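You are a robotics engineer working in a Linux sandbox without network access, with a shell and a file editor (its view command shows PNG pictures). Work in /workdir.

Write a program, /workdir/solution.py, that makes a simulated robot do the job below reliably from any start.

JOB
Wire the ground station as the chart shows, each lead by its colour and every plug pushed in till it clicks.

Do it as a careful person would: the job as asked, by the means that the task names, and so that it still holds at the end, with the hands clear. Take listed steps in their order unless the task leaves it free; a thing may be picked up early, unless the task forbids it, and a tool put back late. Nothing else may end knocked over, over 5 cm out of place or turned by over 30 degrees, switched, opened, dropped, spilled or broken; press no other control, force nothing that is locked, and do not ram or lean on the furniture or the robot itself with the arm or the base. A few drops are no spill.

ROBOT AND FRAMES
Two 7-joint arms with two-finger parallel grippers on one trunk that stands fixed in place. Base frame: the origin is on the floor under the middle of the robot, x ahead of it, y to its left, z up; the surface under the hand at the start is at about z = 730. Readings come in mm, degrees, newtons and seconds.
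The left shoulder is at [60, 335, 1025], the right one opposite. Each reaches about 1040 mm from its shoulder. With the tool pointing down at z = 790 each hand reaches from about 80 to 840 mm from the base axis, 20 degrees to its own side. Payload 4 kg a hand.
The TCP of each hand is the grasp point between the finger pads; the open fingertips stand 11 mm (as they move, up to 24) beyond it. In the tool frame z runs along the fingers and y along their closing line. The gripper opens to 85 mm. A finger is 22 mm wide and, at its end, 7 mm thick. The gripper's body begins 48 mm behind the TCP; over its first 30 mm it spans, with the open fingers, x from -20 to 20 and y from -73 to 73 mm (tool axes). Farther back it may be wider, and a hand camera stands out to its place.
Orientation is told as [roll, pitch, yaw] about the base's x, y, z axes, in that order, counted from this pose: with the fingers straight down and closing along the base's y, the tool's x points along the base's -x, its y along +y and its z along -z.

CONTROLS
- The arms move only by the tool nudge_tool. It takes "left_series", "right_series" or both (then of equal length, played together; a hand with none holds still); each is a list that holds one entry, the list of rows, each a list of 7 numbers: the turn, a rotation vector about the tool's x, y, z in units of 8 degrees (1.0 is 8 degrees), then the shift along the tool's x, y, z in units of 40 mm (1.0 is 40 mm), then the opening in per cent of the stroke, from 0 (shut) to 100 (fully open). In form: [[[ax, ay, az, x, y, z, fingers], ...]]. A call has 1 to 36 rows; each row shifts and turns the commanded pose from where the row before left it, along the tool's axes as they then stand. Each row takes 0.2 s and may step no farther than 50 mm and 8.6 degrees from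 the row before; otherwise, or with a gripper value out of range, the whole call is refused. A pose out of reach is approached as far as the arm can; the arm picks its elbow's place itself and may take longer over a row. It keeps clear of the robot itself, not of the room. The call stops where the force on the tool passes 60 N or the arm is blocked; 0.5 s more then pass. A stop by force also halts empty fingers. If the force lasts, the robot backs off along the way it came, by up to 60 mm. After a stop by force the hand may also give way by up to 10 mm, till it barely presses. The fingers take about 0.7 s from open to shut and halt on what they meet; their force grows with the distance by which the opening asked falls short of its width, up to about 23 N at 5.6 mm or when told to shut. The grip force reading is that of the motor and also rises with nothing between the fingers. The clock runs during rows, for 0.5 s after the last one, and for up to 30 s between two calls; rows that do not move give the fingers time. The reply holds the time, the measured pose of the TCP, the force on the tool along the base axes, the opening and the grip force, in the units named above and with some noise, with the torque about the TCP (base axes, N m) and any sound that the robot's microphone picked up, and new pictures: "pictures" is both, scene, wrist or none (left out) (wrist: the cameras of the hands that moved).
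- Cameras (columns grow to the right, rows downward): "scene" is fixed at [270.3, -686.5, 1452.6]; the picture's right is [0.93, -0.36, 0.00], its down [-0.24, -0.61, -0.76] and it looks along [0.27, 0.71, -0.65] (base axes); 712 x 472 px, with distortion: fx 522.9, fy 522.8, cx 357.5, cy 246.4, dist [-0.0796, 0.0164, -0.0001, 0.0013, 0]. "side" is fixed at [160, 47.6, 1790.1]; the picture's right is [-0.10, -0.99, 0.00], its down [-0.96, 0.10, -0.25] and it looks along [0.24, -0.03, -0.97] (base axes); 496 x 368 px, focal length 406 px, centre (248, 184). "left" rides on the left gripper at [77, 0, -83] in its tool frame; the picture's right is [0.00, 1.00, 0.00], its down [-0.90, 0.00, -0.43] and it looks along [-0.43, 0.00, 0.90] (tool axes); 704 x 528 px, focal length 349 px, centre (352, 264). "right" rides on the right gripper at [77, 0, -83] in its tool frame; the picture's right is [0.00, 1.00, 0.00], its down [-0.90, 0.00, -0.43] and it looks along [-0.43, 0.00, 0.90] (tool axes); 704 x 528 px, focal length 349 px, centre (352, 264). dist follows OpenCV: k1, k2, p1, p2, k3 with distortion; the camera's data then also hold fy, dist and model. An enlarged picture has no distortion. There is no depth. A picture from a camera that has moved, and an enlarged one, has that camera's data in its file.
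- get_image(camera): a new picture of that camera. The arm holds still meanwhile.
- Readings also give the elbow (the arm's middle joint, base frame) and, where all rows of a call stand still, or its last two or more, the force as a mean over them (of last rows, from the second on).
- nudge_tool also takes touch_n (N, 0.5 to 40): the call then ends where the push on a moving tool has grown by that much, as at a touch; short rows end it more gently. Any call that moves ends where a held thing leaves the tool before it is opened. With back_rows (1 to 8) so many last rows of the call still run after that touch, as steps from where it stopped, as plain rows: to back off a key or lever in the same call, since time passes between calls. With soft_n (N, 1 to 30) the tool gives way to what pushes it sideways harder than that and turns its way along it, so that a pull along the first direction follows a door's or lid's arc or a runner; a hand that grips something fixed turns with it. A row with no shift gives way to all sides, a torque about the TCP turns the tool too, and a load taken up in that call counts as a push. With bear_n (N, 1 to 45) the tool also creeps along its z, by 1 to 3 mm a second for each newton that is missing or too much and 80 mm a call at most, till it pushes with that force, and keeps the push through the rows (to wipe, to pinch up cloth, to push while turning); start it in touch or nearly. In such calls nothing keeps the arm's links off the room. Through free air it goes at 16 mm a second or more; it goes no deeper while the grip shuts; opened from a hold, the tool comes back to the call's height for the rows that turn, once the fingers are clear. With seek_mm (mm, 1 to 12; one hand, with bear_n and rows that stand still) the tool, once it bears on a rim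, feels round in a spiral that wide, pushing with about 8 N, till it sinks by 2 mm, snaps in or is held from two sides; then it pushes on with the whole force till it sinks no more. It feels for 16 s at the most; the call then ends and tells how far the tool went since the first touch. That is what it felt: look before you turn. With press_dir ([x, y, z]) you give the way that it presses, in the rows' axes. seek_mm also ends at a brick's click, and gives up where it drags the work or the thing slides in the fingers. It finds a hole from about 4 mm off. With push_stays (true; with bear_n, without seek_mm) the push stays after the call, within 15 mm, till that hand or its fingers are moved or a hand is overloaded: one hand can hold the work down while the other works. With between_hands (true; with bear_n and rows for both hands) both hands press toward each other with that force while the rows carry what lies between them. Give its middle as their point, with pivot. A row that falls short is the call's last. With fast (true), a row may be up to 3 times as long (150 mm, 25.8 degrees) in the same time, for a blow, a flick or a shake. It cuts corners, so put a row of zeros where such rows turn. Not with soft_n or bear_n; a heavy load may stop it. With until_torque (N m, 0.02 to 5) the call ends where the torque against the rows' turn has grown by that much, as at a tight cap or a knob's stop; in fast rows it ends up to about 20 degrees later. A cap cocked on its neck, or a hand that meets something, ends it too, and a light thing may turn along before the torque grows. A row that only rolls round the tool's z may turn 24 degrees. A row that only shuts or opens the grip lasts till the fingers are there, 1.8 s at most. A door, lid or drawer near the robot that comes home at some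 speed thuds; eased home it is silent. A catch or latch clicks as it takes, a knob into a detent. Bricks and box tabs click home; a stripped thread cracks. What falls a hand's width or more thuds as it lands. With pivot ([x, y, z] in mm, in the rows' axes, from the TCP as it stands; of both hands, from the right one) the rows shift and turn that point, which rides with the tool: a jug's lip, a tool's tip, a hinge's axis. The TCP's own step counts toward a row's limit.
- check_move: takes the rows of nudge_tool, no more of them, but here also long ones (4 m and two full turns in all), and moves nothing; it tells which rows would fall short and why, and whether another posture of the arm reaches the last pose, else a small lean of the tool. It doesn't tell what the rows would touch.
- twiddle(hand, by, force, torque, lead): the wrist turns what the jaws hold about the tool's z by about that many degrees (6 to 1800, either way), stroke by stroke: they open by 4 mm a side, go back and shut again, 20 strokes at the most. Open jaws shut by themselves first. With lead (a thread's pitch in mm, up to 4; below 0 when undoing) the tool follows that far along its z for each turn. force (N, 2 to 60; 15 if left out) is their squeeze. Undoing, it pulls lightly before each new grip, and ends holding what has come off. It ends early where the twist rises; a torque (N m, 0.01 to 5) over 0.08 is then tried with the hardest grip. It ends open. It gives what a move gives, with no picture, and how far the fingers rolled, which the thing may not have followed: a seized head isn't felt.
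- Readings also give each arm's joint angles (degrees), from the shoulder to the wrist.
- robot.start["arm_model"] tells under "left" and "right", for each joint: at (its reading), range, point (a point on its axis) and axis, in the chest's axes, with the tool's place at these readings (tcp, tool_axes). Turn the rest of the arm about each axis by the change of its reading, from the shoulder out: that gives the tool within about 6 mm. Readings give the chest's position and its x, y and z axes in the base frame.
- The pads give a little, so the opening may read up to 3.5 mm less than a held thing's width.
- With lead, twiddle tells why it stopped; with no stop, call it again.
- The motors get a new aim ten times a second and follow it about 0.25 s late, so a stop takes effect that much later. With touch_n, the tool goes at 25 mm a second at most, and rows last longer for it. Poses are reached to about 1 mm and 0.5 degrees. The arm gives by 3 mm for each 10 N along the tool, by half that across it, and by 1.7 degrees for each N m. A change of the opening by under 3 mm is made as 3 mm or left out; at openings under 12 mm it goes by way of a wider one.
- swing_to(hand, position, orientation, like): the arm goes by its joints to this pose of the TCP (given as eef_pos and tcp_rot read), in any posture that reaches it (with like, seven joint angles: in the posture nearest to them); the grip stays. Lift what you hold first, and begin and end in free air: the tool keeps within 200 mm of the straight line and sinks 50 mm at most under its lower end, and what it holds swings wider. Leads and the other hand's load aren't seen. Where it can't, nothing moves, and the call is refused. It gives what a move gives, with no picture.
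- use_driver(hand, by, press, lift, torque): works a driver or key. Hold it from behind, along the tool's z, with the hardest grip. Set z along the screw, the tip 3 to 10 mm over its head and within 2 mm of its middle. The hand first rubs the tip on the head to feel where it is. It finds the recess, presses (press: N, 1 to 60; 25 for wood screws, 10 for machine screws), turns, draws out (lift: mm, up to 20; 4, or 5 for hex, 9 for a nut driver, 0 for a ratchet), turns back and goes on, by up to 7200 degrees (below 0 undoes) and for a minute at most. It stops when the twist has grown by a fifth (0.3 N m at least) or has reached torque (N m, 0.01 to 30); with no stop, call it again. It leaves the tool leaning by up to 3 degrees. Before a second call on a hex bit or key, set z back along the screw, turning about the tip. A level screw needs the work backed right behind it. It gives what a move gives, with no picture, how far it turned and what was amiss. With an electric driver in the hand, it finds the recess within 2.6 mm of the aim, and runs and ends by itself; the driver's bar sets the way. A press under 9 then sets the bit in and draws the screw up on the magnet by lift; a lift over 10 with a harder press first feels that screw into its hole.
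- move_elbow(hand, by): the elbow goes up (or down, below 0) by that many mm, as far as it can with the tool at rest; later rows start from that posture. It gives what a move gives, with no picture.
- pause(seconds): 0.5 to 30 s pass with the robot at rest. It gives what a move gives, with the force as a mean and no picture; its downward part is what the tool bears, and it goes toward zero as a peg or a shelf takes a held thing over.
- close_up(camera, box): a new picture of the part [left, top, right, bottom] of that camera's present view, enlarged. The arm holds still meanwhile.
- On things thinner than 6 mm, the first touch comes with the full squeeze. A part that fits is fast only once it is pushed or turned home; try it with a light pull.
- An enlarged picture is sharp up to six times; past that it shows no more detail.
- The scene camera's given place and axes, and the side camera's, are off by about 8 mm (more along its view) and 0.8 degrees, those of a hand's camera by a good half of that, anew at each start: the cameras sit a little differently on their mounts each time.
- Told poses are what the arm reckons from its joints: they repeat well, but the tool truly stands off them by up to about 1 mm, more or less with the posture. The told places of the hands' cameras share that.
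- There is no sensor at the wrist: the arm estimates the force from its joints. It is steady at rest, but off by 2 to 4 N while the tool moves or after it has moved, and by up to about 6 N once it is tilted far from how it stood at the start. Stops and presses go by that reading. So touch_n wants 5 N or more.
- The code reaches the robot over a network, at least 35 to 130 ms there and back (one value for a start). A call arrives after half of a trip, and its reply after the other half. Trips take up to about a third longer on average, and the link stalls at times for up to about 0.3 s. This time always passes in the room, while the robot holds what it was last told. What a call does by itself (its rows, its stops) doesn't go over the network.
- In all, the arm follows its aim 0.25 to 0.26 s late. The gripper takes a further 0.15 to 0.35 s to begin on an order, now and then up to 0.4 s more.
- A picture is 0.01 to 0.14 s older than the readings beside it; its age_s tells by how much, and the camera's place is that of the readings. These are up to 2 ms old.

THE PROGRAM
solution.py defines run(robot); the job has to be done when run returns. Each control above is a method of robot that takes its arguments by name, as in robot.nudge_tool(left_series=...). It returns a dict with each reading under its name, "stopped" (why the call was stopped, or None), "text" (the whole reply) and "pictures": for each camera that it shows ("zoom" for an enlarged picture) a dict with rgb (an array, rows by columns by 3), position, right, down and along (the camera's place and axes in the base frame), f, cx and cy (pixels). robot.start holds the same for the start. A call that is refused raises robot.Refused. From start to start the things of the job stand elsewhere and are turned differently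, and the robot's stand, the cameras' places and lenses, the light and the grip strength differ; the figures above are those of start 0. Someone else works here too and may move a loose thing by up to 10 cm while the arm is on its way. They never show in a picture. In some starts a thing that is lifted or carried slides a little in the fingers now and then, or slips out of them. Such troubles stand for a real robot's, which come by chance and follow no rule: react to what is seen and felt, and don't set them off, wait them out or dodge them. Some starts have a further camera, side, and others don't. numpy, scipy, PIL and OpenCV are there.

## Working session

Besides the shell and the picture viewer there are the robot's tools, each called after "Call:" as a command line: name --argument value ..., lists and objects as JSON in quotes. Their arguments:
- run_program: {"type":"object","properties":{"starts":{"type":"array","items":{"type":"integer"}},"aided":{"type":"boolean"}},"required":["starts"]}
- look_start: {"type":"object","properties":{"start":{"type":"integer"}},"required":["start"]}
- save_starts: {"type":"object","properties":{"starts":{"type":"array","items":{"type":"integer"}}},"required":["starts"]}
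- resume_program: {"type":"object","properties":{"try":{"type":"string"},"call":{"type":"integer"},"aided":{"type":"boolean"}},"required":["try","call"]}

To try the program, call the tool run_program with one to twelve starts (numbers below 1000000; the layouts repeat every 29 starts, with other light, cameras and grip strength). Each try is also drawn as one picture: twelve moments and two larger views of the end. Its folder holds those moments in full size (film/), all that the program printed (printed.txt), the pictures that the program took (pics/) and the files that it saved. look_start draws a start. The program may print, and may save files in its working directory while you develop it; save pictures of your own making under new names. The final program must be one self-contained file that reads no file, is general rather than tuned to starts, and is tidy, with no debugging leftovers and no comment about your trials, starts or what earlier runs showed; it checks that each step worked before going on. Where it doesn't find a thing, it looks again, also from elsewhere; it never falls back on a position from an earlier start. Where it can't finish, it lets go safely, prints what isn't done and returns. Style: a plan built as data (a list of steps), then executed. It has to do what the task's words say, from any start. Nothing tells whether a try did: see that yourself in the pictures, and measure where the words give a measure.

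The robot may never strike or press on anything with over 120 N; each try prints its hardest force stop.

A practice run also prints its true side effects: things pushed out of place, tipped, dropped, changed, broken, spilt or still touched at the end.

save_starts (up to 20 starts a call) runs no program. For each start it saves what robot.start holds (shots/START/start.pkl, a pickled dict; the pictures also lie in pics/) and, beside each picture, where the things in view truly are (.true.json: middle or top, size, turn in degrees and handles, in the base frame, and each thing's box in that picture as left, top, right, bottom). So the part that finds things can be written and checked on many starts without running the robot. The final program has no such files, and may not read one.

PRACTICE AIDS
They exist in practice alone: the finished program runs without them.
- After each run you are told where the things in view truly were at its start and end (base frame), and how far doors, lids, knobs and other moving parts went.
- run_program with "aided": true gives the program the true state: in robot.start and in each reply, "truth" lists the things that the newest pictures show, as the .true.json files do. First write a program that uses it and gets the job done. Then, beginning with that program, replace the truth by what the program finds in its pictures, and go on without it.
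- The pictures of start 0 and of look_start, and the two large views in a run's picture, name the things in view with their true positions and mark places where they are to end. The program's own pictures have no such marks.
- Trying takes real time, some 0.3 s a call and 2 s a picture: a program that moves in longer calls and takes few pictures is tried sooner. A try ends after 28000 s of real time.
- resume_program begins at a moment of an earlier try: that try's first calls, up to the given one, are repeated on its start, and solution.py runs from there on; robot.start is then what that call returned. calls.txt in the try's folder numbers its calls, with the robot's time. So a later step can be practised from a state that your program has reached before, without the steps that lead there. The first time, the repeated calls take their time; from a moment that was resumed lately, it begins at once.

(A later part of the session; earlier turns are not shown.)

Call:
resume_program --try "025_start3042" --call 141 --aided true

```text
start 3042: the program ran to its end; ended at 236 s after 18 calls; force stops 0; side effects: none; picture: runs/026_start3042/film.png
truly, at the start (base frame, mm): yellow lead middle [293.0, 264.0, 733.0]; yellow plug middle [372.0, 311.0, 736.0], turned -90.0 degrees; yellow plug middle [372.0, 216.0, 736.0], turned -90.0 degrees; red lead middle [299.0, 19.0, 733.0]; red plug middle [352.0, 92.0, 736.0], turned -67.0 degrees; red plug middle [388.0, 4.0, 736.0], turned -67.0 degrees; blue lead middle [246.0, -117.0, 733.0]; blue plug middle [330.0, -74.0, 736.0], turned -96.0 degrees; blue plug middle [319.0, -179.0, 736.0], turned -96.0 degrees; white lead middle [301.0, 87.0, 737.0]; white plug middle [370.0, 429.0, 736.0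], turned -137.0 degrees; white plug middle [366.0, -223.0, 736.0], turned -111.0 degrees; wiring chart middle [748.0, 86.0, 863.0], turned -105.0 degrees
truly, at the end (base frame, mm): yellow lead middle [293.0, 264.0, 733.0]; yellow plug middle [372.0, 311.0, 736.0], turned -90.0 degrees; yellow plug middle [372.0, 216.0, 736.0], turned -90.0 degrees; red lead middle [386.0, 63.0, 763.0]; red plug middle [461.0, 120.0, 770.0], turned -90.0 degrees; red plug middle [461.0, 5.0, 770.0], turned -90.0 degrees; blue lead middle [386.0, -123.0, 761.0]; blue plug middle [461.0, -55.0, 770.0], turned -90.0 degrees; blue plug middle [461.0, -190.0, 770.0], turned -89.0 degrees; white lead middle [301.0, 87.0, 736.0]; white plug middle [370.0, 429.0, 736.0], turned -137.0 degrees; white plug middle [366.0, -223.0, 736.0], turned -111.0 degrees
left [13.6, 34.1, 86.5, 86.9, -33.9, 90.8, -108.2] [399.6, 580.6, 1060.1] [296.8, 284.1, 1370.0]
right [-81.9, 42.9, -90.9, 83.9, 43.1, 95.1, 175.2] [399.2, -580.5, 1060.2] [87.9, -609.9, 1338.1]
-109 -573 left -35 12 row 3, 4, 5, 6, 7, 8, 9, 10, 11, 12 (row 3: the arm would meet the robot's body; short by 122.0 mm and 14.0 degrees; anoth
-109 -573 left -35 12 row 3, 4, 5, 6, 7, 8, 9, 10, 11, 12 (row 3: the arm would meet the robot's body; short by 205.0 mm and 21.0 degrees; anoth
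-109 -573 left -30 12 row 3, 4, 5, 6, 7, 8, 9, 10, 11, 12 (row 3: the arm would meet the robot's body; short by 101.0 mm and 10.0 degrees; anoth
-109 -573 left -30 12 row 3, 4, 5, 6, 7, 8, 9, 10, 11, 12 (row 3: the arm would meet the robot's body; short by 175.0 mm and 17.0 degrees; anoth
-109 -573 left -40 12 row 3, 4, 5, 6, 7, 8, 9, 10, 11, 12 (row 3: the arm would meet the robot's body; short by 146.0 mm and 18.0 degrees; anoth
-70 -610 left -35 12 row 3, 4, 5, 6, 7, 8, 9, 10, 11, 12 (row 3: joint 7 at its end (1 is at the shoulder); short by 167.0 mm and 16.0 degrees;
-70 -610 left -35 13 row 4, 5, 6, 7, 8, 9, 10, 11, 12, 13 (row 4: the arm would meet the robot's body; short by 196.0 mm and 17.0 degrees; anot
-70 -610 left -30 12 row 3, 4, 5, 6, 7, 8, 9, 10, 11, 12 (row 3: joint 6, 7 at its end (1 is at the shoulder); short by 169.0 mm and 14.0 degre
-70 -610 left -30 13 row 4, 5, 6, 7, 8, 9, 10, 11, 12, 13 (row 4: joint 6, 7 at its end (1 is at the shoulder); short by 163.0 mm and 12.0 degr
-70 -610 left -40 12 row 3, 4, 5, 6, 7, 8, 9, 10, 11, 12 (row 3: joint 7 at its end (1 is at the shoulder); short by 163.0 mm and 17.0 degrees;
-56 -610 left -35 12 row 3, 4, 5, 6, 7, 8, 9, 10, 11, 12 (row 3: joint 6, 7 at its end (1 is at the shoulder); short by 214.0 mm and 20.0 degre
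-56 -610 left -35 13 row 3, 4, 5, 6, 7, 8, 9, 10, 11, 12, 13 (row 3: joint 6, 7 at its end (1 is at the shoulder); short by 16.0 mm and 1.0 deg
-56 -610 left -30 12 row 3, 4, 5, 6, 7, 8, 9, 10, 11, 12 (row 3: joint 6, 7 at its end (1 is at the shoulder); short by 219.0 mm and 17.0 degre
-56 -610 left -30 13 row 3, 4, 5, 6, 7, 8, 9, 10, 11, 12, 13 (row 3: joint 6, 7 at its end (1 is at the shoulder); short by 19.0 mm and 1.0 deg
-56 -610 left -40 12 row 3, 4, 5, 6, 7, 8, 9, 10, 11, 12 (row 3: joint 6, 7 at its end (1 is at the shoulder); short by 214.0 mm and 22.0 degre
```

```bash
cd /workdir && wc -l src/*.py && cat src/a_head.py src/b_vision.py
```

```text
  149 src/a_head.py
  433 src/b_vision.py
  246 src/c_robot.py
  354 src/d_plan.py
  383 src/e_job.py
   89 src/z_debug.py
 1654 total
"""Wire the ground station as its chart shows.

The hand cameras find the row of sockets and are calibrated on it. The plan, a list of steps, then takes
each plug from the table, measures it in the fingers against its socket and pushes it in till it clicks.

Poses are 4 x 4 matrices, lengths mm, angles degrees. Work is planned in the station frame: its origin is
on the table below the leftmost socket, x points into the units' fronts, y to the left and z up. A plug's
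frame lies in the middle of its body, with x toward the pin.
"""
import itertools
from collections import Counter, namedtuple
from contextlib import contextmanager
from functools import lru_cache

import cv2
import numpy as np
from numpy.linalg import inv, norm
from scipy import ndimage
from scipy.optimize import least_squares
from scipy.spatial.transform import Rotation

# ---------------------------------------------------------------- the job and its parts

CHART = {
    "yellow": ("recorder AV IN", "receiver AV OUT"),
    "red": ("receiver 12 V", "battery OUT A"),
    "blue": ("battery OUT B", "monitor 12 V"),
    "white": ("recorder SCREEN", "monitor VIDEO"),
}

Socket = namedtuple("Socket", "y shape")
SOCKETS = {
    "recorder SCREEN": Socket(0, "slot"),
    "recorder AV IN": Socket(-60, "round"),
    "receiver AV OUT": Socket(-170, "round"),
    "receiver 12 V": Socket(-230, "round"),
    "battery OUT A": Socket(-345, "round"),
    "battery OUT B": Socket(-405, "round"),
    "monitor 12 V": Socket(-540, "round"),
    "monitor VIDEO": Socket(-610, "slot"),
}
ROW_MIDDLE = -305.0
SOCKET_Z = 40.0
TABLE_Z = 730.0

# The grey rim round a socket and the hole in it, each as half width, half height and corner radius.
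RIMS = {"round": ((7.75, 7.75, 7.75), (2.8, 2.8, 2.8)), "slot": ((12.0, 7.1, 2.0), (8.0, 3.0, 0.5))}

# The units as boxes: lowest and highest corner.
UNITS = [
    ((0, -88, 0), (76, 28, 70)),          # recorder
    ((0, -258, 0), (76, -142, 70)),       # receiver
    ((50, -255, 70), (76, -145, 125)),    # its aerials
    ((0, -438, 0), (96, -312, 80)),       # battery
    ((0, -659, 0), (50, -491, 186)),      # monitor
    ((-20, -659, 72), (0, -491, 186)),    # its hood
]

# Each lead with the width and height of its plugs' bodies and the lengths of their pins and of its cord.
Lead = namedtuple("Lead", "colour width height pin cord")
LEADS = {lead.colour: lead for lead in (
    Lead("yellow", 13, 13, 14, 240),
    Lead("red", 13, 13, 10, 240),
    Lead("blue", 13, 13, 10, 255),
    Lead("white", 21, 12, 9, 800),
)}
BODY = 14.0      # from a plug's middle to either end of its body
TAIL = 24.0      # from its middle to the end of the strain relief


class Trouble(Exception):
    """A step did not work out."""


# ---------------------------------------------------------------- geometry

def pose(position=(0, 0, 0), roll=0.0, pitch=0.0, yaw=0.0):
    matrix = np.eye(4)
    matrix[:3, :3] = Rotation.from_euler("xyz", [roll, pitch, yaw], degrees=True).as_matrix()
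    matrix[:3, 3] = position
    return matrix


def twist(values):
    """The small displacement given as a shift and three angles."""
    return pose(values[:3], *values[3:])


def shifted(matrix, shift):
    return pose(shift) @ matrix


def apply(matrix, points):
    return np.asarray(points, float) @ matrix[:3, :3].T + matrix[:3, 3]


def heading(matrix):
    return float(np.degrees(np.arctan2(matrix[1, 0], matrix[0, 0])))


def wrapped(angle):
    return (angle + 180.0) % 360.0 - 180.0


def turn_between(first, second):
    """The rotation vector from one pose to another, in the first one's axes."""
    return Rotation.from_matrix(first[:3, :3].T @ second[:3, :3]).as_rotvec(degrees=True)


def between(first, second, count):
    """So many even steps from one pose to another, the first pose left out."""
    turn = turn_between(first, second)
    steps = []
    for part in np.arange(1, count + 1) / count:
        step = np.eye(4)
        step[:3, :3] = first[:3, :3] @ Rotation.from_rotvec(turn * part, degrees=True).as_matrix()
        step[:3, 3] = first[:3, 3] + part * (second[:3, 3] - first[:3, 3])
        steps.append(step)
    return steps


def sampled(way, step, turn):
    """The poses along a way, at most so many mm and degrees apart, its first pose left out."""
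    poses = []
    for first, second in zip(way, way[1:]):
        count = max(norm(second[:3, 3] - first[:3, 3]) / step, norm(turn_between(first, second)) / turn, 1)
        poses += between(first, second, int(np.ceil(count)))
    return poses


def lattice(xs, ys, zs):
    return np.stack(np.meshgrid(xs, ys, zs, indexing="ij"), -1).astype(float)


def box_distance(points, low, high):
    """Signed distance of points from a box."""
    beyond = np.maximum(np.subtract(low, points), np.subtract(points, high))
    return norm(np.maximum(beyond, 0), axis=-1) + np.minimum(beyond.max(-1), 0)


def socket_point(name):
    return np.array([0.0, SOCKETS[name].y, SOCKET_Z])


def plug_before(point, gap):
    """A plug in line with the socket at this point, its body so far from the unit's front."""
    return pose(np.subtract(point, (BODY + gap, 0, 0)))


# ---------------------------------------------------------------- pictures

class View:
    """A picture with its camera's pose (x right, y down, z along the view)."""

    def __init__(self, picture, side, frame, mount):
        self.rgb = np.asarray(picture["rgb"])
        self.side = side
        self.focal = float(picture["f"])
        self.centre = np.array([picture["cx"], picture["cy"]]) - 0.5
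        axes = np.array([picture["right"], picture["down"], picture["along"]]).T
        self.told = pose(picture["position"])
        self.told[:3, :3] = Rotation.from_matrix(axes).as_matrix()
        self.place(frame, mount)

    def place(self, frame, mount):
        self.pose = inv(frame) @ self.told @ mount
        self.eye = self.pose[:3, 3]

    def project(self, points):
        seen = (np.asarray(points, float) - self.eye) @ self.pose[:3, :3]
        return seen[..., :2] / np.maximum(seen[..., 2:], 1e-3) * self.focal + self.centre

    def scale(self, point):
        """Pixels per mm at a point."""
        return self.focal / max((point - self.eye) @ self.pose[:3, 2], 1.0)

    def hit(self, pixel, axis, level):
        """Where a pixel's ray meets the plane on which one coordinate has this level."""
        ray = self.pose[:3, :3] @ np.append((pixel - self.centre) / self.focal, 1.0)
        return self.eye + ray * (level - self.eye[axis]) / ray[axis]

    def shows(self, pixels, margin=0):
        size = np.array(self.rgb.shape[1::-1])
        return np.all((pixels >= margin) & (pixels < size - 1 - margin), axis=-1)

    def sample(self, image, points):
        return lookup(image, self.project(points))

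    def greyness(self):
        return self.rgb.min(2).astype(np.float32)


def lookup(image, pixels):
    pixels = np.clip(pixels, -1e4, 1e4).astype(np.float32)
    return cv2.remap(image, pixels[..., 0], pixels[..., 1], cv2.INTER_LINEAR)


def table_colour(view):
    """The colour of the bare table in a picture, or None if it shows too little of it."""
    pixels = view.rgb[::3, ::3].reshape(-1, 3) + 6.0
    red, blue = np.log(pixels[:, 0] / pixels[:, 1]), np.log(pixels[:, 2] / pixels[:, 1])
    beige = (red > -0.05) & (red < 0.35) & (blue > -0.6) & (red - blue > 0.08) & (pixels[:, 1] > 45)
    return np.median(pixels[beige], 0) if beige.mean() > 0.05 else None


def colour_maps(view, table):
    """How much each pixel looks like each lead and like the table, from 0 to 1."""
    relative = np.log((cv2.GaussianBlur(view.rgb.astype(np.float32), (0, 0), 0.7) + 6) / np.float32(table))
    red, light, blue = relative[..., 0] - relative[..., 1], relative[..., 1], relative[..., 2] - relative[..., 1]
    cool = blue - red

    def ramp(values, none, full):
        return np.clip((values - none) / (full - none), 0, 1).astype(np.float32)

    return {
        "yellow": ramp(blue, -0.15, -0.7) * ramp(red, 0.5, 0.3) * ramp(red, -0.35, -0.2),
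        "red": ramp(red, 0.2, 0.9) * ramp(blue + 0.1 * red, -0.3, -0.1),
        "blue": ramp(cool, 0.55, 1.15),
        "white": ramp(cool, 0.04, 0.18) * ramp(light + blue, -0.15, 0.25) * ramp(cool, 0.8, 0.55),
        "table": ramp(np.hypot(red, blue), 0.2, 0.1) * ramp(light + blue, 0.45, 0.3) * ramp(light, -1.2, -0.9),
    }


def find_edges(image, pixels, normals, reach, blur):
    """How far along each normal the image falls most steeply, and by how much it falls there."""
    steps = np.arange(-reach - 2 * blur, reach + 2 * blur + 0.25, 0.5)
    profiles = lookup(image, pixels[:, None] + steps[None, :, None] * normals[:, None])
    fall = -ndimage.gaussian_filter1d(profiles, 2 * blur, axis=1, order=1, mode="nearest") * 5 * blur
    best = np.argmax(fall * np.exp(-0.5 * (steps / reach) ** 2), axis=1).clip(1, len(steps) - 2)
    before, peak, after = (fall[np.arange(len(best)), best + k] for k in (-1, 0, 1))
    offset = (0.5 * (before - after) / np.minimum(before - 2 * peak + after, -1e-6)).clip(-1, 1)
    return steps[best] + 0.5 * offset, peak


# ---------------------------------------------------------------- sockets

def rounded_distance(ys, zs, shape):
    """Signed distance from a rectangle with round corners."""
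    width, height, radius = shape
    dy, dz = abs(ys) - width + radius, abs(zs) - height + radius
    return np.hypot(np.maximum(dy, 0), np.maximum(dz, 0)) + np.minimum(np.maximum(dy, dz), 0) - radius


def rim_template(shape, pitch):
    rim, hole = RIMS[shape]
    ys, zs = (np.arange(-int((half + 3) / pitch), int((half + 3) / pitch) + 1) * pitch for half in rim[:2])
    ys, zs = np.meshgrid(ys, zs, indexing="ij")
    inside = np.minimum(-rounded_distance(ys, zs, rim), rounded_distance(ys, zs, hole))
    return np.clip(0.5 + inside / 2, 0, 1).astype(np.float32)


def rim_likeness(view, grey, shape, x, ys, zs):
    """How well a socket's rim fits at each place of an upright plane."""
    template = rim_template(shape, ys[1] - ys[0])
    patch = view.sample(grey, lattice([x], ys, zs)[0])
    likeness = cv2.matchTemplate(patch, template, cv2.TM_CCOEFF_NORMED)
    return np.pad(likeness, [(size // 2, size // 2) for size in template.shape])


def socket_candidates(view):
    """Everything in a picture that looks like a socket, as (shape, point at the sockets' height)."""
    grey = view.greyness()
    xs = view.eye[0] + np.arange(60, 520, 6.0)
    ys = view.eye[1] + np.arange(-420, 420, 0.8)
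    zs = SOCKET_Z + np.arange(-16, 16, 0.8)
    found = []
    for shape in RIMS:
        likeness = np.array([rim_likeness(view, grey, shape, x, ys, zs) for x in xs])
        best = likeness.max(2)
        for i, j in zip(*np.nonzero((best == ndimage.maximum_filter(best, (13, 25))) & (best > 0.78))):
            pixel = view.project([xs[i], ys[j], zs[likeness[i, j].argmax()]])
            found.append((shape, view.hit(pixel, 2, SOCKET_Z)))
    return found


def match_row(candidates):
    """The pose of the row of sockets that explains most candidates, and how many sockets it explains."""
    best, best_score, best_count = None, 0.0, 0
    points = np.array([point for _, point in candidates]).reshape(-1, 3)
    model = np.array([socket_point(name) for name in SOCKETS])
    unlike = np.array([[shape != socket.shape for shape, _ in candidates] for socket in SOCKETS.values()])
    for i, j in itertools.permutations(range(len(points)), 2):
        span = points[i] - points[j]
        yaw = np.degrees(np.arctan2(-span[0], span[1]))
        for a, b in itertools.combinations(range(len(model)), 2):
            if abs(yaw) > 30 or unlike[a, i] or unlike[b, j] or abs(norm(span) - model[a, 1] + model[b, 1]) > 20:
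                continue
            row = pose((points[i] + points[j]) / 2, yaw=yaw) @ pose(-(model[a] + model[b]) / 2)
            misses = (norm(apply(row, model)[:, None] - points, axis=2) + 1e3 * unlike).min(1)
            score = np.maximum(1 - (misses / 25) ** 2, 0).sum()
            if score > best_score:
                best, best_score, best_count = row, score, int((misses < 20).sum())
    return best, best_count


def trace_rim(view, shape, point, reach=1.5):
    """The middle of the socket's rim near a point of the units' front, or None if too little of it shows."""
    width, height, radius = RIMS[shape][0]
    angles = np.radians(np.arange(0, 360, 7.5))
    rays = np.stack([0 * angles, np.cos(angles), np.sin(angles)], 1)
    radii = np.arange(5, 15, 0.02)
    distance = rounded_distance(rays[:, 1:2] * radii, rays[:, 2:3] * radii, (width, height, radius))
    rim = rays * radii[abs(distance).argmin(1)][:, None]
    along = np.roll(rim, -1, 0) - np.roll(rim, 1, 0)
    outward = np.cross(along, [1, 0, 0]) / norm(along, axis=1, keepdims=True)
    grey = view.greyness()
    point = np.array(point, float)
    for reach in (reach, 1.0, 0.8):
        pixels = view.project(point + rim)
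        normals = view.project(point + rim + outward) - pixels
        stretch = norm(normals, axis=1)
        offsets, falls = find_edges(grey, pixels, normals / stretch[:, None], max(reach * stretch.mean(), 1.5),
                                    max(0.15 * stretch.mean(), 0.7))
        offsets = offsets / stretch
        good = view.shows(pixels, 3) & (falls > max(0.4 * np.percentile(falls, 80), 8))
        if good.mean() < 0.4:
            return None
        fit = least_squares(lambda v: np.append(outward[good, 1:] @ v[:2] + v[2] - offsets[good], v[2]),
                            np.zeros(3), loss="cauchy", f_scale=0.2)
        point[1:] += fit.x[:2]
    return point if (abs(fit.fun[:-1]) < 0.5).sum() > 0.4 * len(rim) else None


def sight_socket(view, name, reach):
    """Where a socket shows within reach of its expected place, as a point of the units' front, or None."""
    shape, point = SOCKETS[name].shape, socket_point(name)
    if not view.shows(view.project(point), 10):
        return None
    ys = point[1] + np.arange(-reach - 16, reach + 16, 0.5)
    zs = point[2] + np.arange(-reach - 12, reach + 12, 0.5)
    likeness = rim_likeness(view, view.greyness(), shape, 0, ys, zs)
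    j, k = np.unravel_index(likeness.argmax(), likeness.shape)
    return trace_rim(view, shape, (0, ys[j], zs[k])) if likeness[j, k] > 0.75 else None


def calibrate(views, frame, mounts, reach):
    """Fit the station's frame and both cameras' mounts to the sockets in the views.

    Returns the frame, the mounts and the number of sightings per camera that agree with them.
    """
    sightings = []
    for view in views:
        view.place(frame, mounts[view.side])
        seen = {name: sight_socket(view, name, reach) for name in SOCKETS}
        seen = {name: point for name, point in seen.items() if point is not None}
        if seen:
            sightings.append((view, np.array([socket_point(name) for name in seen]), view.project(list(seen.values()))))

    def unpack(values):
        return frame @ pose(values[:3], yaw=values[3]), {"left": twist(values[4:10]), "right": twist(values[10:])}

    def misses(values):
        new_frame, new_mounts = unpack(values)
        result = []
        for view, points, pixels in sightings:
            view.place(new_frame, new_mounts[view.side])
            result.append((view.project(points) - pixels) * norm(points - view.eye, axis=1)[:, None] / view.focal)
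        return result

    def residuals(values):
        height = (unpack(values)[0][2, 3] - TABLE_Z) / 0.25
        return np.concatenate([miss.ravel() / 0.5 for miss in misses(values)]
                              + [values[4:] / np.tile([4, 4, 6, 0.4, 0.4, 0.4], 2), 0.01 * values[:4], [height]])

    fit = least_squares(residuals, np.zeros(16), loss="soft_l1")
    counts = dict.fromkeys(mounts, 0)
    for (view, _, _), miss in zip(sightings, misses(fit.x)):
        counts[view.side] += int((norm(miss, axis=1) < 1.5).sum())
    note("calib", np.round(fit.x[4:], 2), counts, len(fit.fun) // 2 - 8, np.concatenate(misses(fit.x)).std())
    return *unpack(fit.x), counts


# ---------------------------------------------------------------- plugs

def plug_solids(lead):
    """Points that span a plug's body, its strain relief and the start of its cord."""
    radius = 1.8
    ball = lattice(*[np.linspace(0, 1, 4)] * 3).reshape(-1, 3)
    ball = ball[ball.max(1) == 1]
    corner = np.array([BODY, lead.width / 2, lead.height / 2]) - radius + radius * ball / norm(ball, axis=1)[:, None]
    body = np.concatenate([corner * signs for signs in itertools.product((-1, 1), repeat=3)])
    angles = np.radians(np.arange(0, 360, 15))

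    def circle(x, size):
        return np.stack([x + 0 * angles, size * np.cos(angles), size * np.sin(angles)], 1)

    return (body, np.concatenate([circle(-BODY, 4.2), circle(-TAIL, 2.7)]),
            np.concatenate([circle(2 - TAIL, 2.8), circle(-TAIL - 20, 5)]))


def hull_of(pixels):
    return cv2.convexHull(np.clip(pixels, -1e4, 1e4).astype(np.float32))


def silhouette(view, solids, plug):
    """Points of the plug, in its own frame, that lie on its outline in a view, and the outward normals."""
    scale = view.scale(plug[:3, 3])
    shown = [view.project(apply(plug, solid)) for solid in solids]
    hulls = [hull_of(pixels) for pixels in shown]
    points, normals = [], []
    for index in (0, 1):
        order = cv2.convexHull(shown[index].astype(np.float32), returnPoints=False)[:, 0]
        order = np.append(order, order[0])
        corners = shown[index][order]
        sides = np.diff(corners, axis=0)
        run = np.append(0, np.cumsum(norm(sides, axis=1)))
        for length in np.arange(0, run[-1], 0.8 * scale):
            k = np.searchsorted(run, length, side="right") - 1
            part = (length - run[k]) / (run[k + 1] - run[k])
            pixel = corners[k] + part * sides[k]
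            if all(cv2.pointPolygonTest(hull, tuple(pixel), True) < -0.7 * scale
                   for other, hull in enumerate(hulls) if other != index):
                points.append((1 - part) * solids[index][order[k]] + part * solids[index][order[k + 1]])
                normals.append(np.array([sides[k, 1], -sides[k, 0]]) / norm(sides[k]))
    return np.array(points).reshape(-1, 3), np.array(normals).reshape(-1, 2)


def fit_plug(sights, lead, guess, spread, reaches):
    """Fit a plug to its outline in one or more sights.

    The spread tells how far the guess may be off along and about the plug's axes. Returns the pose and the
    share of the outline that was found in the worst view.
    """
    solids = plug_solids(lead)
    values = np.zeros(6)
    for reach in reaches:
        plug, edges = guess @ twist(values), []
        for view, maps, _ in sights:
            points, normals = silhouette(view, solids, plug)
            if len(points) < 10:
                return guess, 0.0
            scale = view.scale(plug[:3, 3])
            pixels = view.project(apply(plug, points))
            offsets, falls = find_edges(maps[lead.colour], pixels, normals, max(reach * scale, 1.5),
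                                        max(0.2 * scale, 0.8))
            good = view.shows(pixels, 2) & (falls > 0.25)
            edges.append((view, scale, points, normals, pixels + offsets[:, None] * normals, good))

        def misses(values):
            plug = guess @ twist(values)
            return [(((view.project(apply(plug, points)) - found) * normals).sum(1) / scale)[good]
                    for view, scale, points, normals, found, good in edges]

        def residuals(values):
            width = 0.25 * reach
            softened = [np.sign(miss) * np.sqrt(np.log1p((miss / width) ** 2)) * width / 0.5 for miss in misses(values)]
            return np.concatenate(softened + [values / spread])

        values = least_squares(residuals, values, method="lm").x
    shares = [(abs(miss) < 0.6).sum() / len(edge[2]) for miss, edge in zip(misses(values), edges)]
    note_fit(sights, lead, guess, guess @ twist(values), edges, shares)
    return guess @ twist(values), min(shares)


def plug_pattern(lead, yaw, pitch):
    """Weights whose sum over a colour map seen from above is near 1 on a plug with this heading."""
    steps = np.arange(-40, 40.1, pitch)
    local = apply(pose(yaw=-yaw), lattice(steps, steps, [0])[:, :, 0])
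    x, y, half = local[..., 0], abs(local[..., 1]), lead.width / 2
    parts = [
        (0.4, (abs(x) < BODY - 2) & (y < half - 1)),
        (0.35, (abs(x) < BODY - 2) & (y < half - 1) & (y > half - 3.5)),
        (0.25, (x < -BODY - 2) & (x > -34) & (y < 1.8)),
        (-0.5, (abs(x) < BODY) & (y > half + 4) & (y < half + 8)),
        (-0.35, (x > BODY + 4) & (x < BODY + 16) & (y < half)),
        (-0.3, (x < -BODY - 5) & (x > -30) & (y > 5.5) & (y < half + 4)),
    ]
    return sum(weight * part / part.sum() for weight, part in parts).astype(np.float32)


Sight = namedtuple("Sight", "view maps usable")


def other_leads(maps, colour):
    return np.max([maps[other] for other in LEADS if other != colour], 0)


class Ground:
    """A patch of the table seen from above, as colour maps."""

    def __init__(self, sights, low, high, pitch, level=6.0):
        """Each place is taken from the sights that see it most steeply."""
        self.low, self.pitch = np.array(low, float), pitch
        self.points = lattice(np.arange(low[0], high[0], pitch), np.arange(low[1], high[1], pitch), [level])[:, :, 0]
        pixels = [sight.view.project(self.points) for sight in sights]
        distances = np.array([np.where(lookup(sight.usable, shown) > 0.99,
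                                       norm(self.points[..., :2] - sight.view.eye[:2], axis=-1), np.inf)
                              for sight, shown in zip(sights, pixels)])
        chosen = distances < distances.min(0) + 20
        self.maps = {name: np.max([lookup(sight.maps[name], shown) * where
                                   for sight, shown, where in zip(sights, pixels, chosen)], 0)
                     for name in sights[0].maps}

    def read(self, image, points):
        cells = (np.asarray(points)[..., :2] - self.low) / self.pitch
        return ndimage.map_coordinates(image, np.moveaxis(cells, -1, 0), order=1, mode="nearest")

    def distance_from(self, mask):
        return cv2.distanceTransform((~mask).astype(np.uint8), cv2.DIST_L2, 5) * self.pitch

    def plugs(self, colour, count):
        """The likeliest plugs of a colour, as (score, pose), the best first."""
        lead = LEADS[colour]
        yaws = np.arange(-180, 180, 7.5)
        scores = np.array([cv2.filter2D(self.maps[colour], -1, plug_pattern(lead, yaw, self.pitch),
                                        borderType=cv2.BORDER_CONSTANT) for yaw in yaws])
        best, found = scores.max(0), []
        for _ in range(count):
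            at = np.unravel_index(best.argmax(), best.shape)
            plug = pose((*self.points[at][:2], lead.height / 2), yaw=yaws[scores[:, at[0], at[1]].argmax()])
            found.append((float(best[at]), plug))
            local = apply(inv(plug), self.points)
            best[(abs(local[..., 0] + 3) < 28) & (abs(local[..., 1]) < lead.width - 2)] = 0
        return found


def seat_gap(sight, colour, socket):
    """How far the body of the plug in a socket stands off the unit, or None if no plug shows there."""
    lead, y = LEADS[colour], SOCKETS[socket].y
    half = lead.width / 2 + 4
    ground = Ground([sight], (-55, y - half), (-8, y + half), 0.25, SOCKET_Z - lead.height / 2)
    xs = ground.points[:, 0, 0]
    widths = ndimage.uniform_filter1d(ground.maps[colour].sum(1) * ground.pitch, 3)
    full = np.percentile(widths, 80)
    note("seat", socket, full, np.round(widths[::8], 1))
    if full < 0.7 * lead.width:
        return None
    body = ndimage.binary_opening(widths > full - (lead.width - 8.4) / 2, np.ones(12))
    gap = -xs[body.argmax()] - 2 * BODY
    return float(gap) if body.any() and gap < lead.pin + 2 else None


# ---------------------------------------------------------------- cords

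LINK = 4.0               # between the points of a traced cord


def trace_cord(sight, colour, plug):
    """The middle line of a lead, from a plug's front on for as far as it shows (a beam search)."""
    view, maps, _ = sight
    worth = cv2.GaussianBlur(np.minimum(maps[colour] + 0.5 * other_leads(maps, colour), 1), (0, 0), 0.8) - 0.55
    axis = apply(plug, lattice(np.arange(BODY, -TAIL, -LINK), [0], [0]).reshape(-1, 3))
    paths = np.array([[view.hit(pixel, 2, 4.0) for pixel in view.project(axis)]])
    angles, scores = np.radians([heading(plug) + 180]), np.zeros(1)
    bends = np.radians(np.arange(-24, 25, 4))
    best, best_score = paths[0], 0.0
    while paths.shape[1] * LINK < LEADS[colour].cord + 2 * (BODY + TAIL) and scores[0] > best_score - 3:
        angles = angles[:, None] + bends
        points = paths[:, -1:] + LINK * np.stack([np.cos(angles), np.sin(angles), 0 * angles], -1)
        scores = (scores[:, None] + view.sample(worth, points) - 1.5 * bends ** 2 - (points[..., 0] > 0)).ravel()
        angles, points = angles.ravel(), points.reshape(-1, 3)
        order = np.argsort(-scores)
        cells = np.round(np.column_stack([points[order, :2] / 1.5, angles[order] / 0.12]))
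        keep = order[np.sort(np.unique(cells, axis=0, return_index=True)[1])[:150]]
        paths = np.concatenate([paths[keep // len(bends)], points[keep, None]], 1)
        angles, scores = angles[keep], scores[keep]
        if scores[0] > best_score:
            best, best_score = paths[0], scores[0]
    return best


def covers(sight, colour, cord):
    """The leads that lie over a traced cord, each with how far along the cord it first does."""
    points = ndimage.map_coordinates(cord, np.meshgrid(np.arange(1, len(cord) - 2, 1 / LINK), range(3)), order=1).T
    shown = {name: sight.view.sample(image, points[None])[0] for name, image in sight.maps.items()}
    hidden = {other: (shown[colour] < 0.4) & (shown[other] > 0.5) for other in LEADS if other != colour}
    return {other: LINK + float(where.argmax()) for other, where in hidden.items() if where.sum() > 1}


def dragged(chain, index, shifts):
    """The shapes that a chain takes when one of its points is pulled by each of the shifts and the rest trails."""
    link = norm(chain[1] - chain[0])
    chains = np.repeat(chain[None], len(shifts), 0)
    pairs = [(k + 1, k) for k in reversed(range(index))] + [(k - 1, k) for k in range(index + 1, len(chain))]
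    for _ in range(16):
        chains[:, index] += shifts / 16
        for ahead, behind in pairs:
            span = chains[:, behind] - chains[:, ahead]
            chains[:, behind] = chains[:, ahead] + span * link / np.maximum(norm(span, axis=1, keepdims=True), link)
    return chains
```

```bash
cd /workdir && cat src/c_robot.py
```

```text
# ---------------------------------------------------------------- the robot

STROKE = 85.0
FINGER = 24.0            # how far the nearly shut fingertips stand beyond the TCP
FINGER_HALF = 11.0
WRIST = 310.0            # from the TCP back to the wrist's middle
WRIST_REACH = (244.0, 727.0)
CAMERA = (77.0, 0.0, -83.0)
TRAVEL_Z = 225.0         # a TCP at this height is above everything on the table's near half
DOWN = np.diag([-1.0, 1.0, -1.0, 1.0])
PUSH = np.array([0.99, 0.0, 0.14])       # into the units' fronts, a little upward as the arm sags under a push


def hand_pose(position, yaw=0.0, lean=0.0):
    """The tool pointing down, its fingers swung forward by the lean."""
    return pose(position, pitch=-lean, yaw=yaw) @ DOWN


def backed(tool, distance):
    return tool @ pose((0, 0, -distance))


def raised(tool, level):
    return shifted(tool, (0, 0, max(level - tool[2, 3], 0)))


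@lru_cache
def gripper_points(opening):
    """Points on the gripper's skin, in the tool frame."""
    half = opening / 2
    boxes = [((-11, 0, -15), (11, half + 7, FINGER)), ((-11, 0, -18), (11, half + 14, 15)),
             ((-15, 0, -35), (15, half + 34, -20)), ((-19, 0, -55), (19, max(half + 44, 58), -35)),
             ((-20, 0, -85), (20, max(half + 53, 64), -55)), ((-38, 0, -230), (38, 38, -105)),
             ((-54, 0, -124), (-30, 20, -88)), ((64, 0, -118), (99, 20, -87)), ((38, 0, -175), (82, 45, -138))]
    points = []
    for low, high in boxes:
        grid = lattice(*[np.linspace(a, b, int(np.ceil((b - a) / 13)) + 1) for a, b in zip(low, high)]).reshape(-1, 3)
        points.append(grid[((grid == high) | (grid == low) & [True, False, True]).any(1)])
    points = np.concatenate(points)
    return np.concatenate([points, points * [1, -1, 1]])


def clearance(way, opening, boxes):
    """The least distance between the gripper and any of the boxes along a way."""
    skin = gripper_points(opening)
    points = np.concatenate([apply(tool, skin) for tool in way[:1] + sampled(way, 8, 6)])
    least = 30.0
    for low, high in boxes:
        near = np.all((points > np.subtract(low, 30)) & (points < np.add(high, 30)), axis=1)
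        least = box_distance(points[near], low, high).min(initial=least)
    return float(least)


class Arm:
    """One arm with its gripper and camera; poses are in the station frame."""

    def __init__(self, cell, side):
        self.cell, self.side = cell, side
        self.sign = 1.0 if side == "left" else -1.0
        start = cell.robot.start
        self.opening = min(start[side + "_gripper_width"], STROKE)
        self.posture = list(start[side + "_joint angles"])
        self.squint = 0.0            # how far aside from the fingers' middle the camera sees what they hold
        self.shoulder = np.add(start["chest position"], (60.0, 333.0 * self.sign, 0.0))

    def read(self, name):
        return self.cell.reading[f"{self.side}_{name}"]

    @property
    def pose(self):
        return inv(self.cell.frame) @ pose(self.read("eef_pos"), *self.read("tcp_rot")) @ DOWN

    @property
    def force(self):
        return np.array(self.read("contact_force")) @ self.cell.frame[:3, :3]

    @property
    def parking(self):
        return inv(self.cell.frame) @ hand_pose((400, 580 * self.sign, 1060))

    def is_at(self, tool, distance=5.0, angle=3.0):
        return norm(self.pose[:3, 3] - tool[:3, 3]) < distance and norm(turn_between(self.pose, tool)) < angle

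    def reach_margin(self, way):
        """How far the wrist stays within the range of distances that the elbow allows."""
        wrists = [(self.cell.frame @ backed(tool, WRIST))[:3, 3] for tool in way[:1] + sampled(way, 15, 6)]
        distances = norm(np.array(wrists) - self.shoulder, axis=1)
        return float(min(distances.min() - WRIST_REACH[0], WRIST_REACH[1] - distances.max()))

    def rows(self, way, step=45.0, turn=8.0):
        poses = [self.pose] + sampled([self.pose] + list(way), step, turn)
        return [[*(turn_between(first, second) / 8).tolist(), *((inv(first) @ second)[:3, 3] / 40).tolist(),
                 100 * self.opening / STROKE] for first, second in zip(poses, poses[1:])]

    def still(self, count):
        return [[0.0] * 6 + [100 * self.opening / STROKE]] * count

    def route(self, tool):
        """The way to a pose at the travel height. A long one leads round the front, to keep the elbow off the trunk."""
        front = inv(self.cell.frame) @ hand_pose((490, 100 * self.sign, 1040))
        crosses = self.sign * self.pose[1, 3] - 150 > self.sign * front[1, 3] > self.sign * tool[1, 3]
        return [front, tool] if crosses else [tool]

    def can_follow(self, way):
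        rows = self.rows(self.route(way[0]) + way[1:], 400, 90)
        try:
            reply = self.cell.robot.check_move(**{self.side + "_series": [rows]})
        except self.cell.robot.Refused:
            return False
        note("check", self.side, reply["text"][:200])
        return "every row is in reach" in reply["text"]

    def move(self, way, step=45.0, rest=0, **options):
        """Follow a way; tells whether the arm got through without being stopped."""
        return self.cell.play({self: self.rows(way, step) + self.still(rest)}, **options)

    def travel(self, way, step=45.0, rest=0, **options):
        through = self.move(way, step, rest, **options)
        if through and not self.is_at(way[-1]) and self.is_at(way[-1], 40, 15):
            through = self.move(way[-1:], step, 2, **options)
        if not through or not self.is_at(way[-1]):
            raise Trouble(f"the {self.side} hand did not get where it was sent")

    def settle(self, tool):
        """Take out what a longer move leaves of error."""
        for _ in range(2):
            if not self.is_at(tool, 0.35, 0.4):
                self.move([tool], rest=1)

    def set_fingers(self, opening):
        self.opening = min(opening, STROKE)
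        self.cell.play({self: self.still(3)})

    def let_go(self):
        if self.opening == 0:
            self.set_fingers(max(self.read("gripper_width"), 10) + 9)

    def press(self, force, rows=5):
        self.cell.play({self: self.still(rows)}, bear_n=force, press_dir=(PUSH @ self.pose[:3, :3]).tolist())

    def ease(self, idle):
        """Take the push off, so that the hand stands still when it lets go."""
        for _ in range(4):
            push = (idle - self.force)[0]
            if push < 4:
                return
            self.move([shifted(self.pose, (-push / 1.8, 0, 0))], step=4, rest=2)

    def swing(self, tool):
        """Go by the joints to a pose in free air, in a posture like the arm's first one."""
        target = self.cell.frame @ tool @ DOWN
        angles = Rotation.from_matrix(target[:3, :3]).as_euler("xyz", degrees=True)
        try:
            self.cell.take(self.cell.robot.swing_to(hand=self.side, position=target[:3, 3].tolist(),
                                                    orientation=angles.tolist(), like=self.posture))
        except self.cell.robot.Refused as refusal:
            print(f"the {self.side} arm could not swing: {refusal}")

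    def unwind(self):
        """Bring back a shoulder that has tipped over its top, as its first joint would soon come to its end."""
        if self.read("joint angles")[1] < 0:
            self.cell.make_room(self)
            rest = inv(self.cell.frame) @ hand_pose((430, 330 * self.sign, 1130))
            self.move([raised(self.pose, rest[2, 3] - 100), rest], rest=1)
            note("unwind", self.side, self.read("joint angles"))
            if self.read("joint angles")[1] < 0 and self.pose[2, 3] > rest[2, 3] - 110:
                self.swing(rest)
                note("swung", self.side, self.read("joint angles"), self.pose[:3, 3] - rest[:3, 3])

    def look(self, point=None, span=None):
        """A picture, or an enlarged one that is so many mm wide round a point."""
        robot = self.cell.robot
        if point is None:
            return self.cell.view(self.side, robot.get_image(camera=self.side)["pictures"][self.side])
        lens = self.cell.lenses[self.side]
        lens.pose = self.pose @ self.cell.seats[self.side] @ self.cell.mounts[self.side]
        lens.eye = lens.pose[:3, 3]
        size = np.array(lens.rgb.shape[1::-1])
        box = size * np.clip(span * lens.scale(point) / size[0], 1 / 6, 1)
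        corner = np.clip(lens.project(point) - box / 2, 0, size - box)
        reply = robot.close_up(camera=self.side, box=[int(round(v)) for v in (*corner, *(corner + box))])
        return self.cell.view(self.side, reply["pictures"]["zoom"])


class Cell:
    """The robot, with what has been learnt of its cameras and of the station's place."""

    def __init__(self, robot):
        self.robot, self.reading = robot, robot.start
        self.frame = pose((0, 0, TABLE_Z))
        self.clicks = 0
        self.arms = [Arm(self, "left"), Arm(self, "right")]
        self.mounts = {arm.side: np.eye(4) for arm in self.arms}
        self.lenses = {arm.side: self.view(arm.side, robot.start["pictures"][arm.side]) for arm in self.arms}
        self.seats = {arm.side: inv(arm.pose) @ self.lenses[arm.side].pose for arm in self.arms}
        self.tables = {side: np.array([150.0, 135.0, 110.0]) for side in self.mounts}

    def view(self, side, picture):
        return View(picture, side, self.frame, self.mounts[side])

    def colours(self, view, learn=False):
        """A view's colour maps. The table's hue is learnt from wide views, its brightness from each."""
        seen, known = table_colour(view), self.tables[view.side]
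        if seen is not None and learn:
            known = self.tables[view.side] = seen
        return colour_maps(view, known if seen is None else known * seen[1] / known[1])

    def take(self, reply):
        self.reading = reply
        heard = str(reply.get("heard", ""))
        self.clicks += "snap" in heard or "click" in heard
        note_reply(self, reply)

    def play(self, series, **options):
        """Play each arm's rows together; tells whether they ran to their end."""
        length = max(map(len, series.values()))
        series = {arm: rows + arm.still(length - len(rows)) for arm, rows in series.items()}
        for first in range(0, length, 36):
            try:
                self.take(self.robot.nudge_tool(
                    **{arm.side + "_series": [rows[first:first + 36]] for arm, rows in series.items()}, **options))
            except self.robot.Refused as refusal:
                raise Trouble(f"a move was refused: {refusal}") from refusal
            if self.reading["stopped"]:
                return False
        return True

    def fly(self, targets, strict=True):
        """Bring empty hands to poses above the travel height, together."""
        targets = {arm: tool for arm, tool in targets.items() if not arm.is_at(tool, 3, 1)}
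        if targets:
            self.play({arm: arm.rows([raised(arm.pose, TRAVEL_Z), tool]) + arm.still(1)
                       for arm, tool in targets.items()})
        for arm, tool in targets.items():
            if strict and not arm.is_at(tool, 15, 5):
                arm.move([tool], rest=1)
                if not arm.is_at(tool, 15, 5):
                    arm.swing(tool)

    def other(self, arm):
        return self.arms[arm is self.arms[0]]

    def make_room(self, arm):
        self.fly({self.other(arm): self.other(arm).parking})
```

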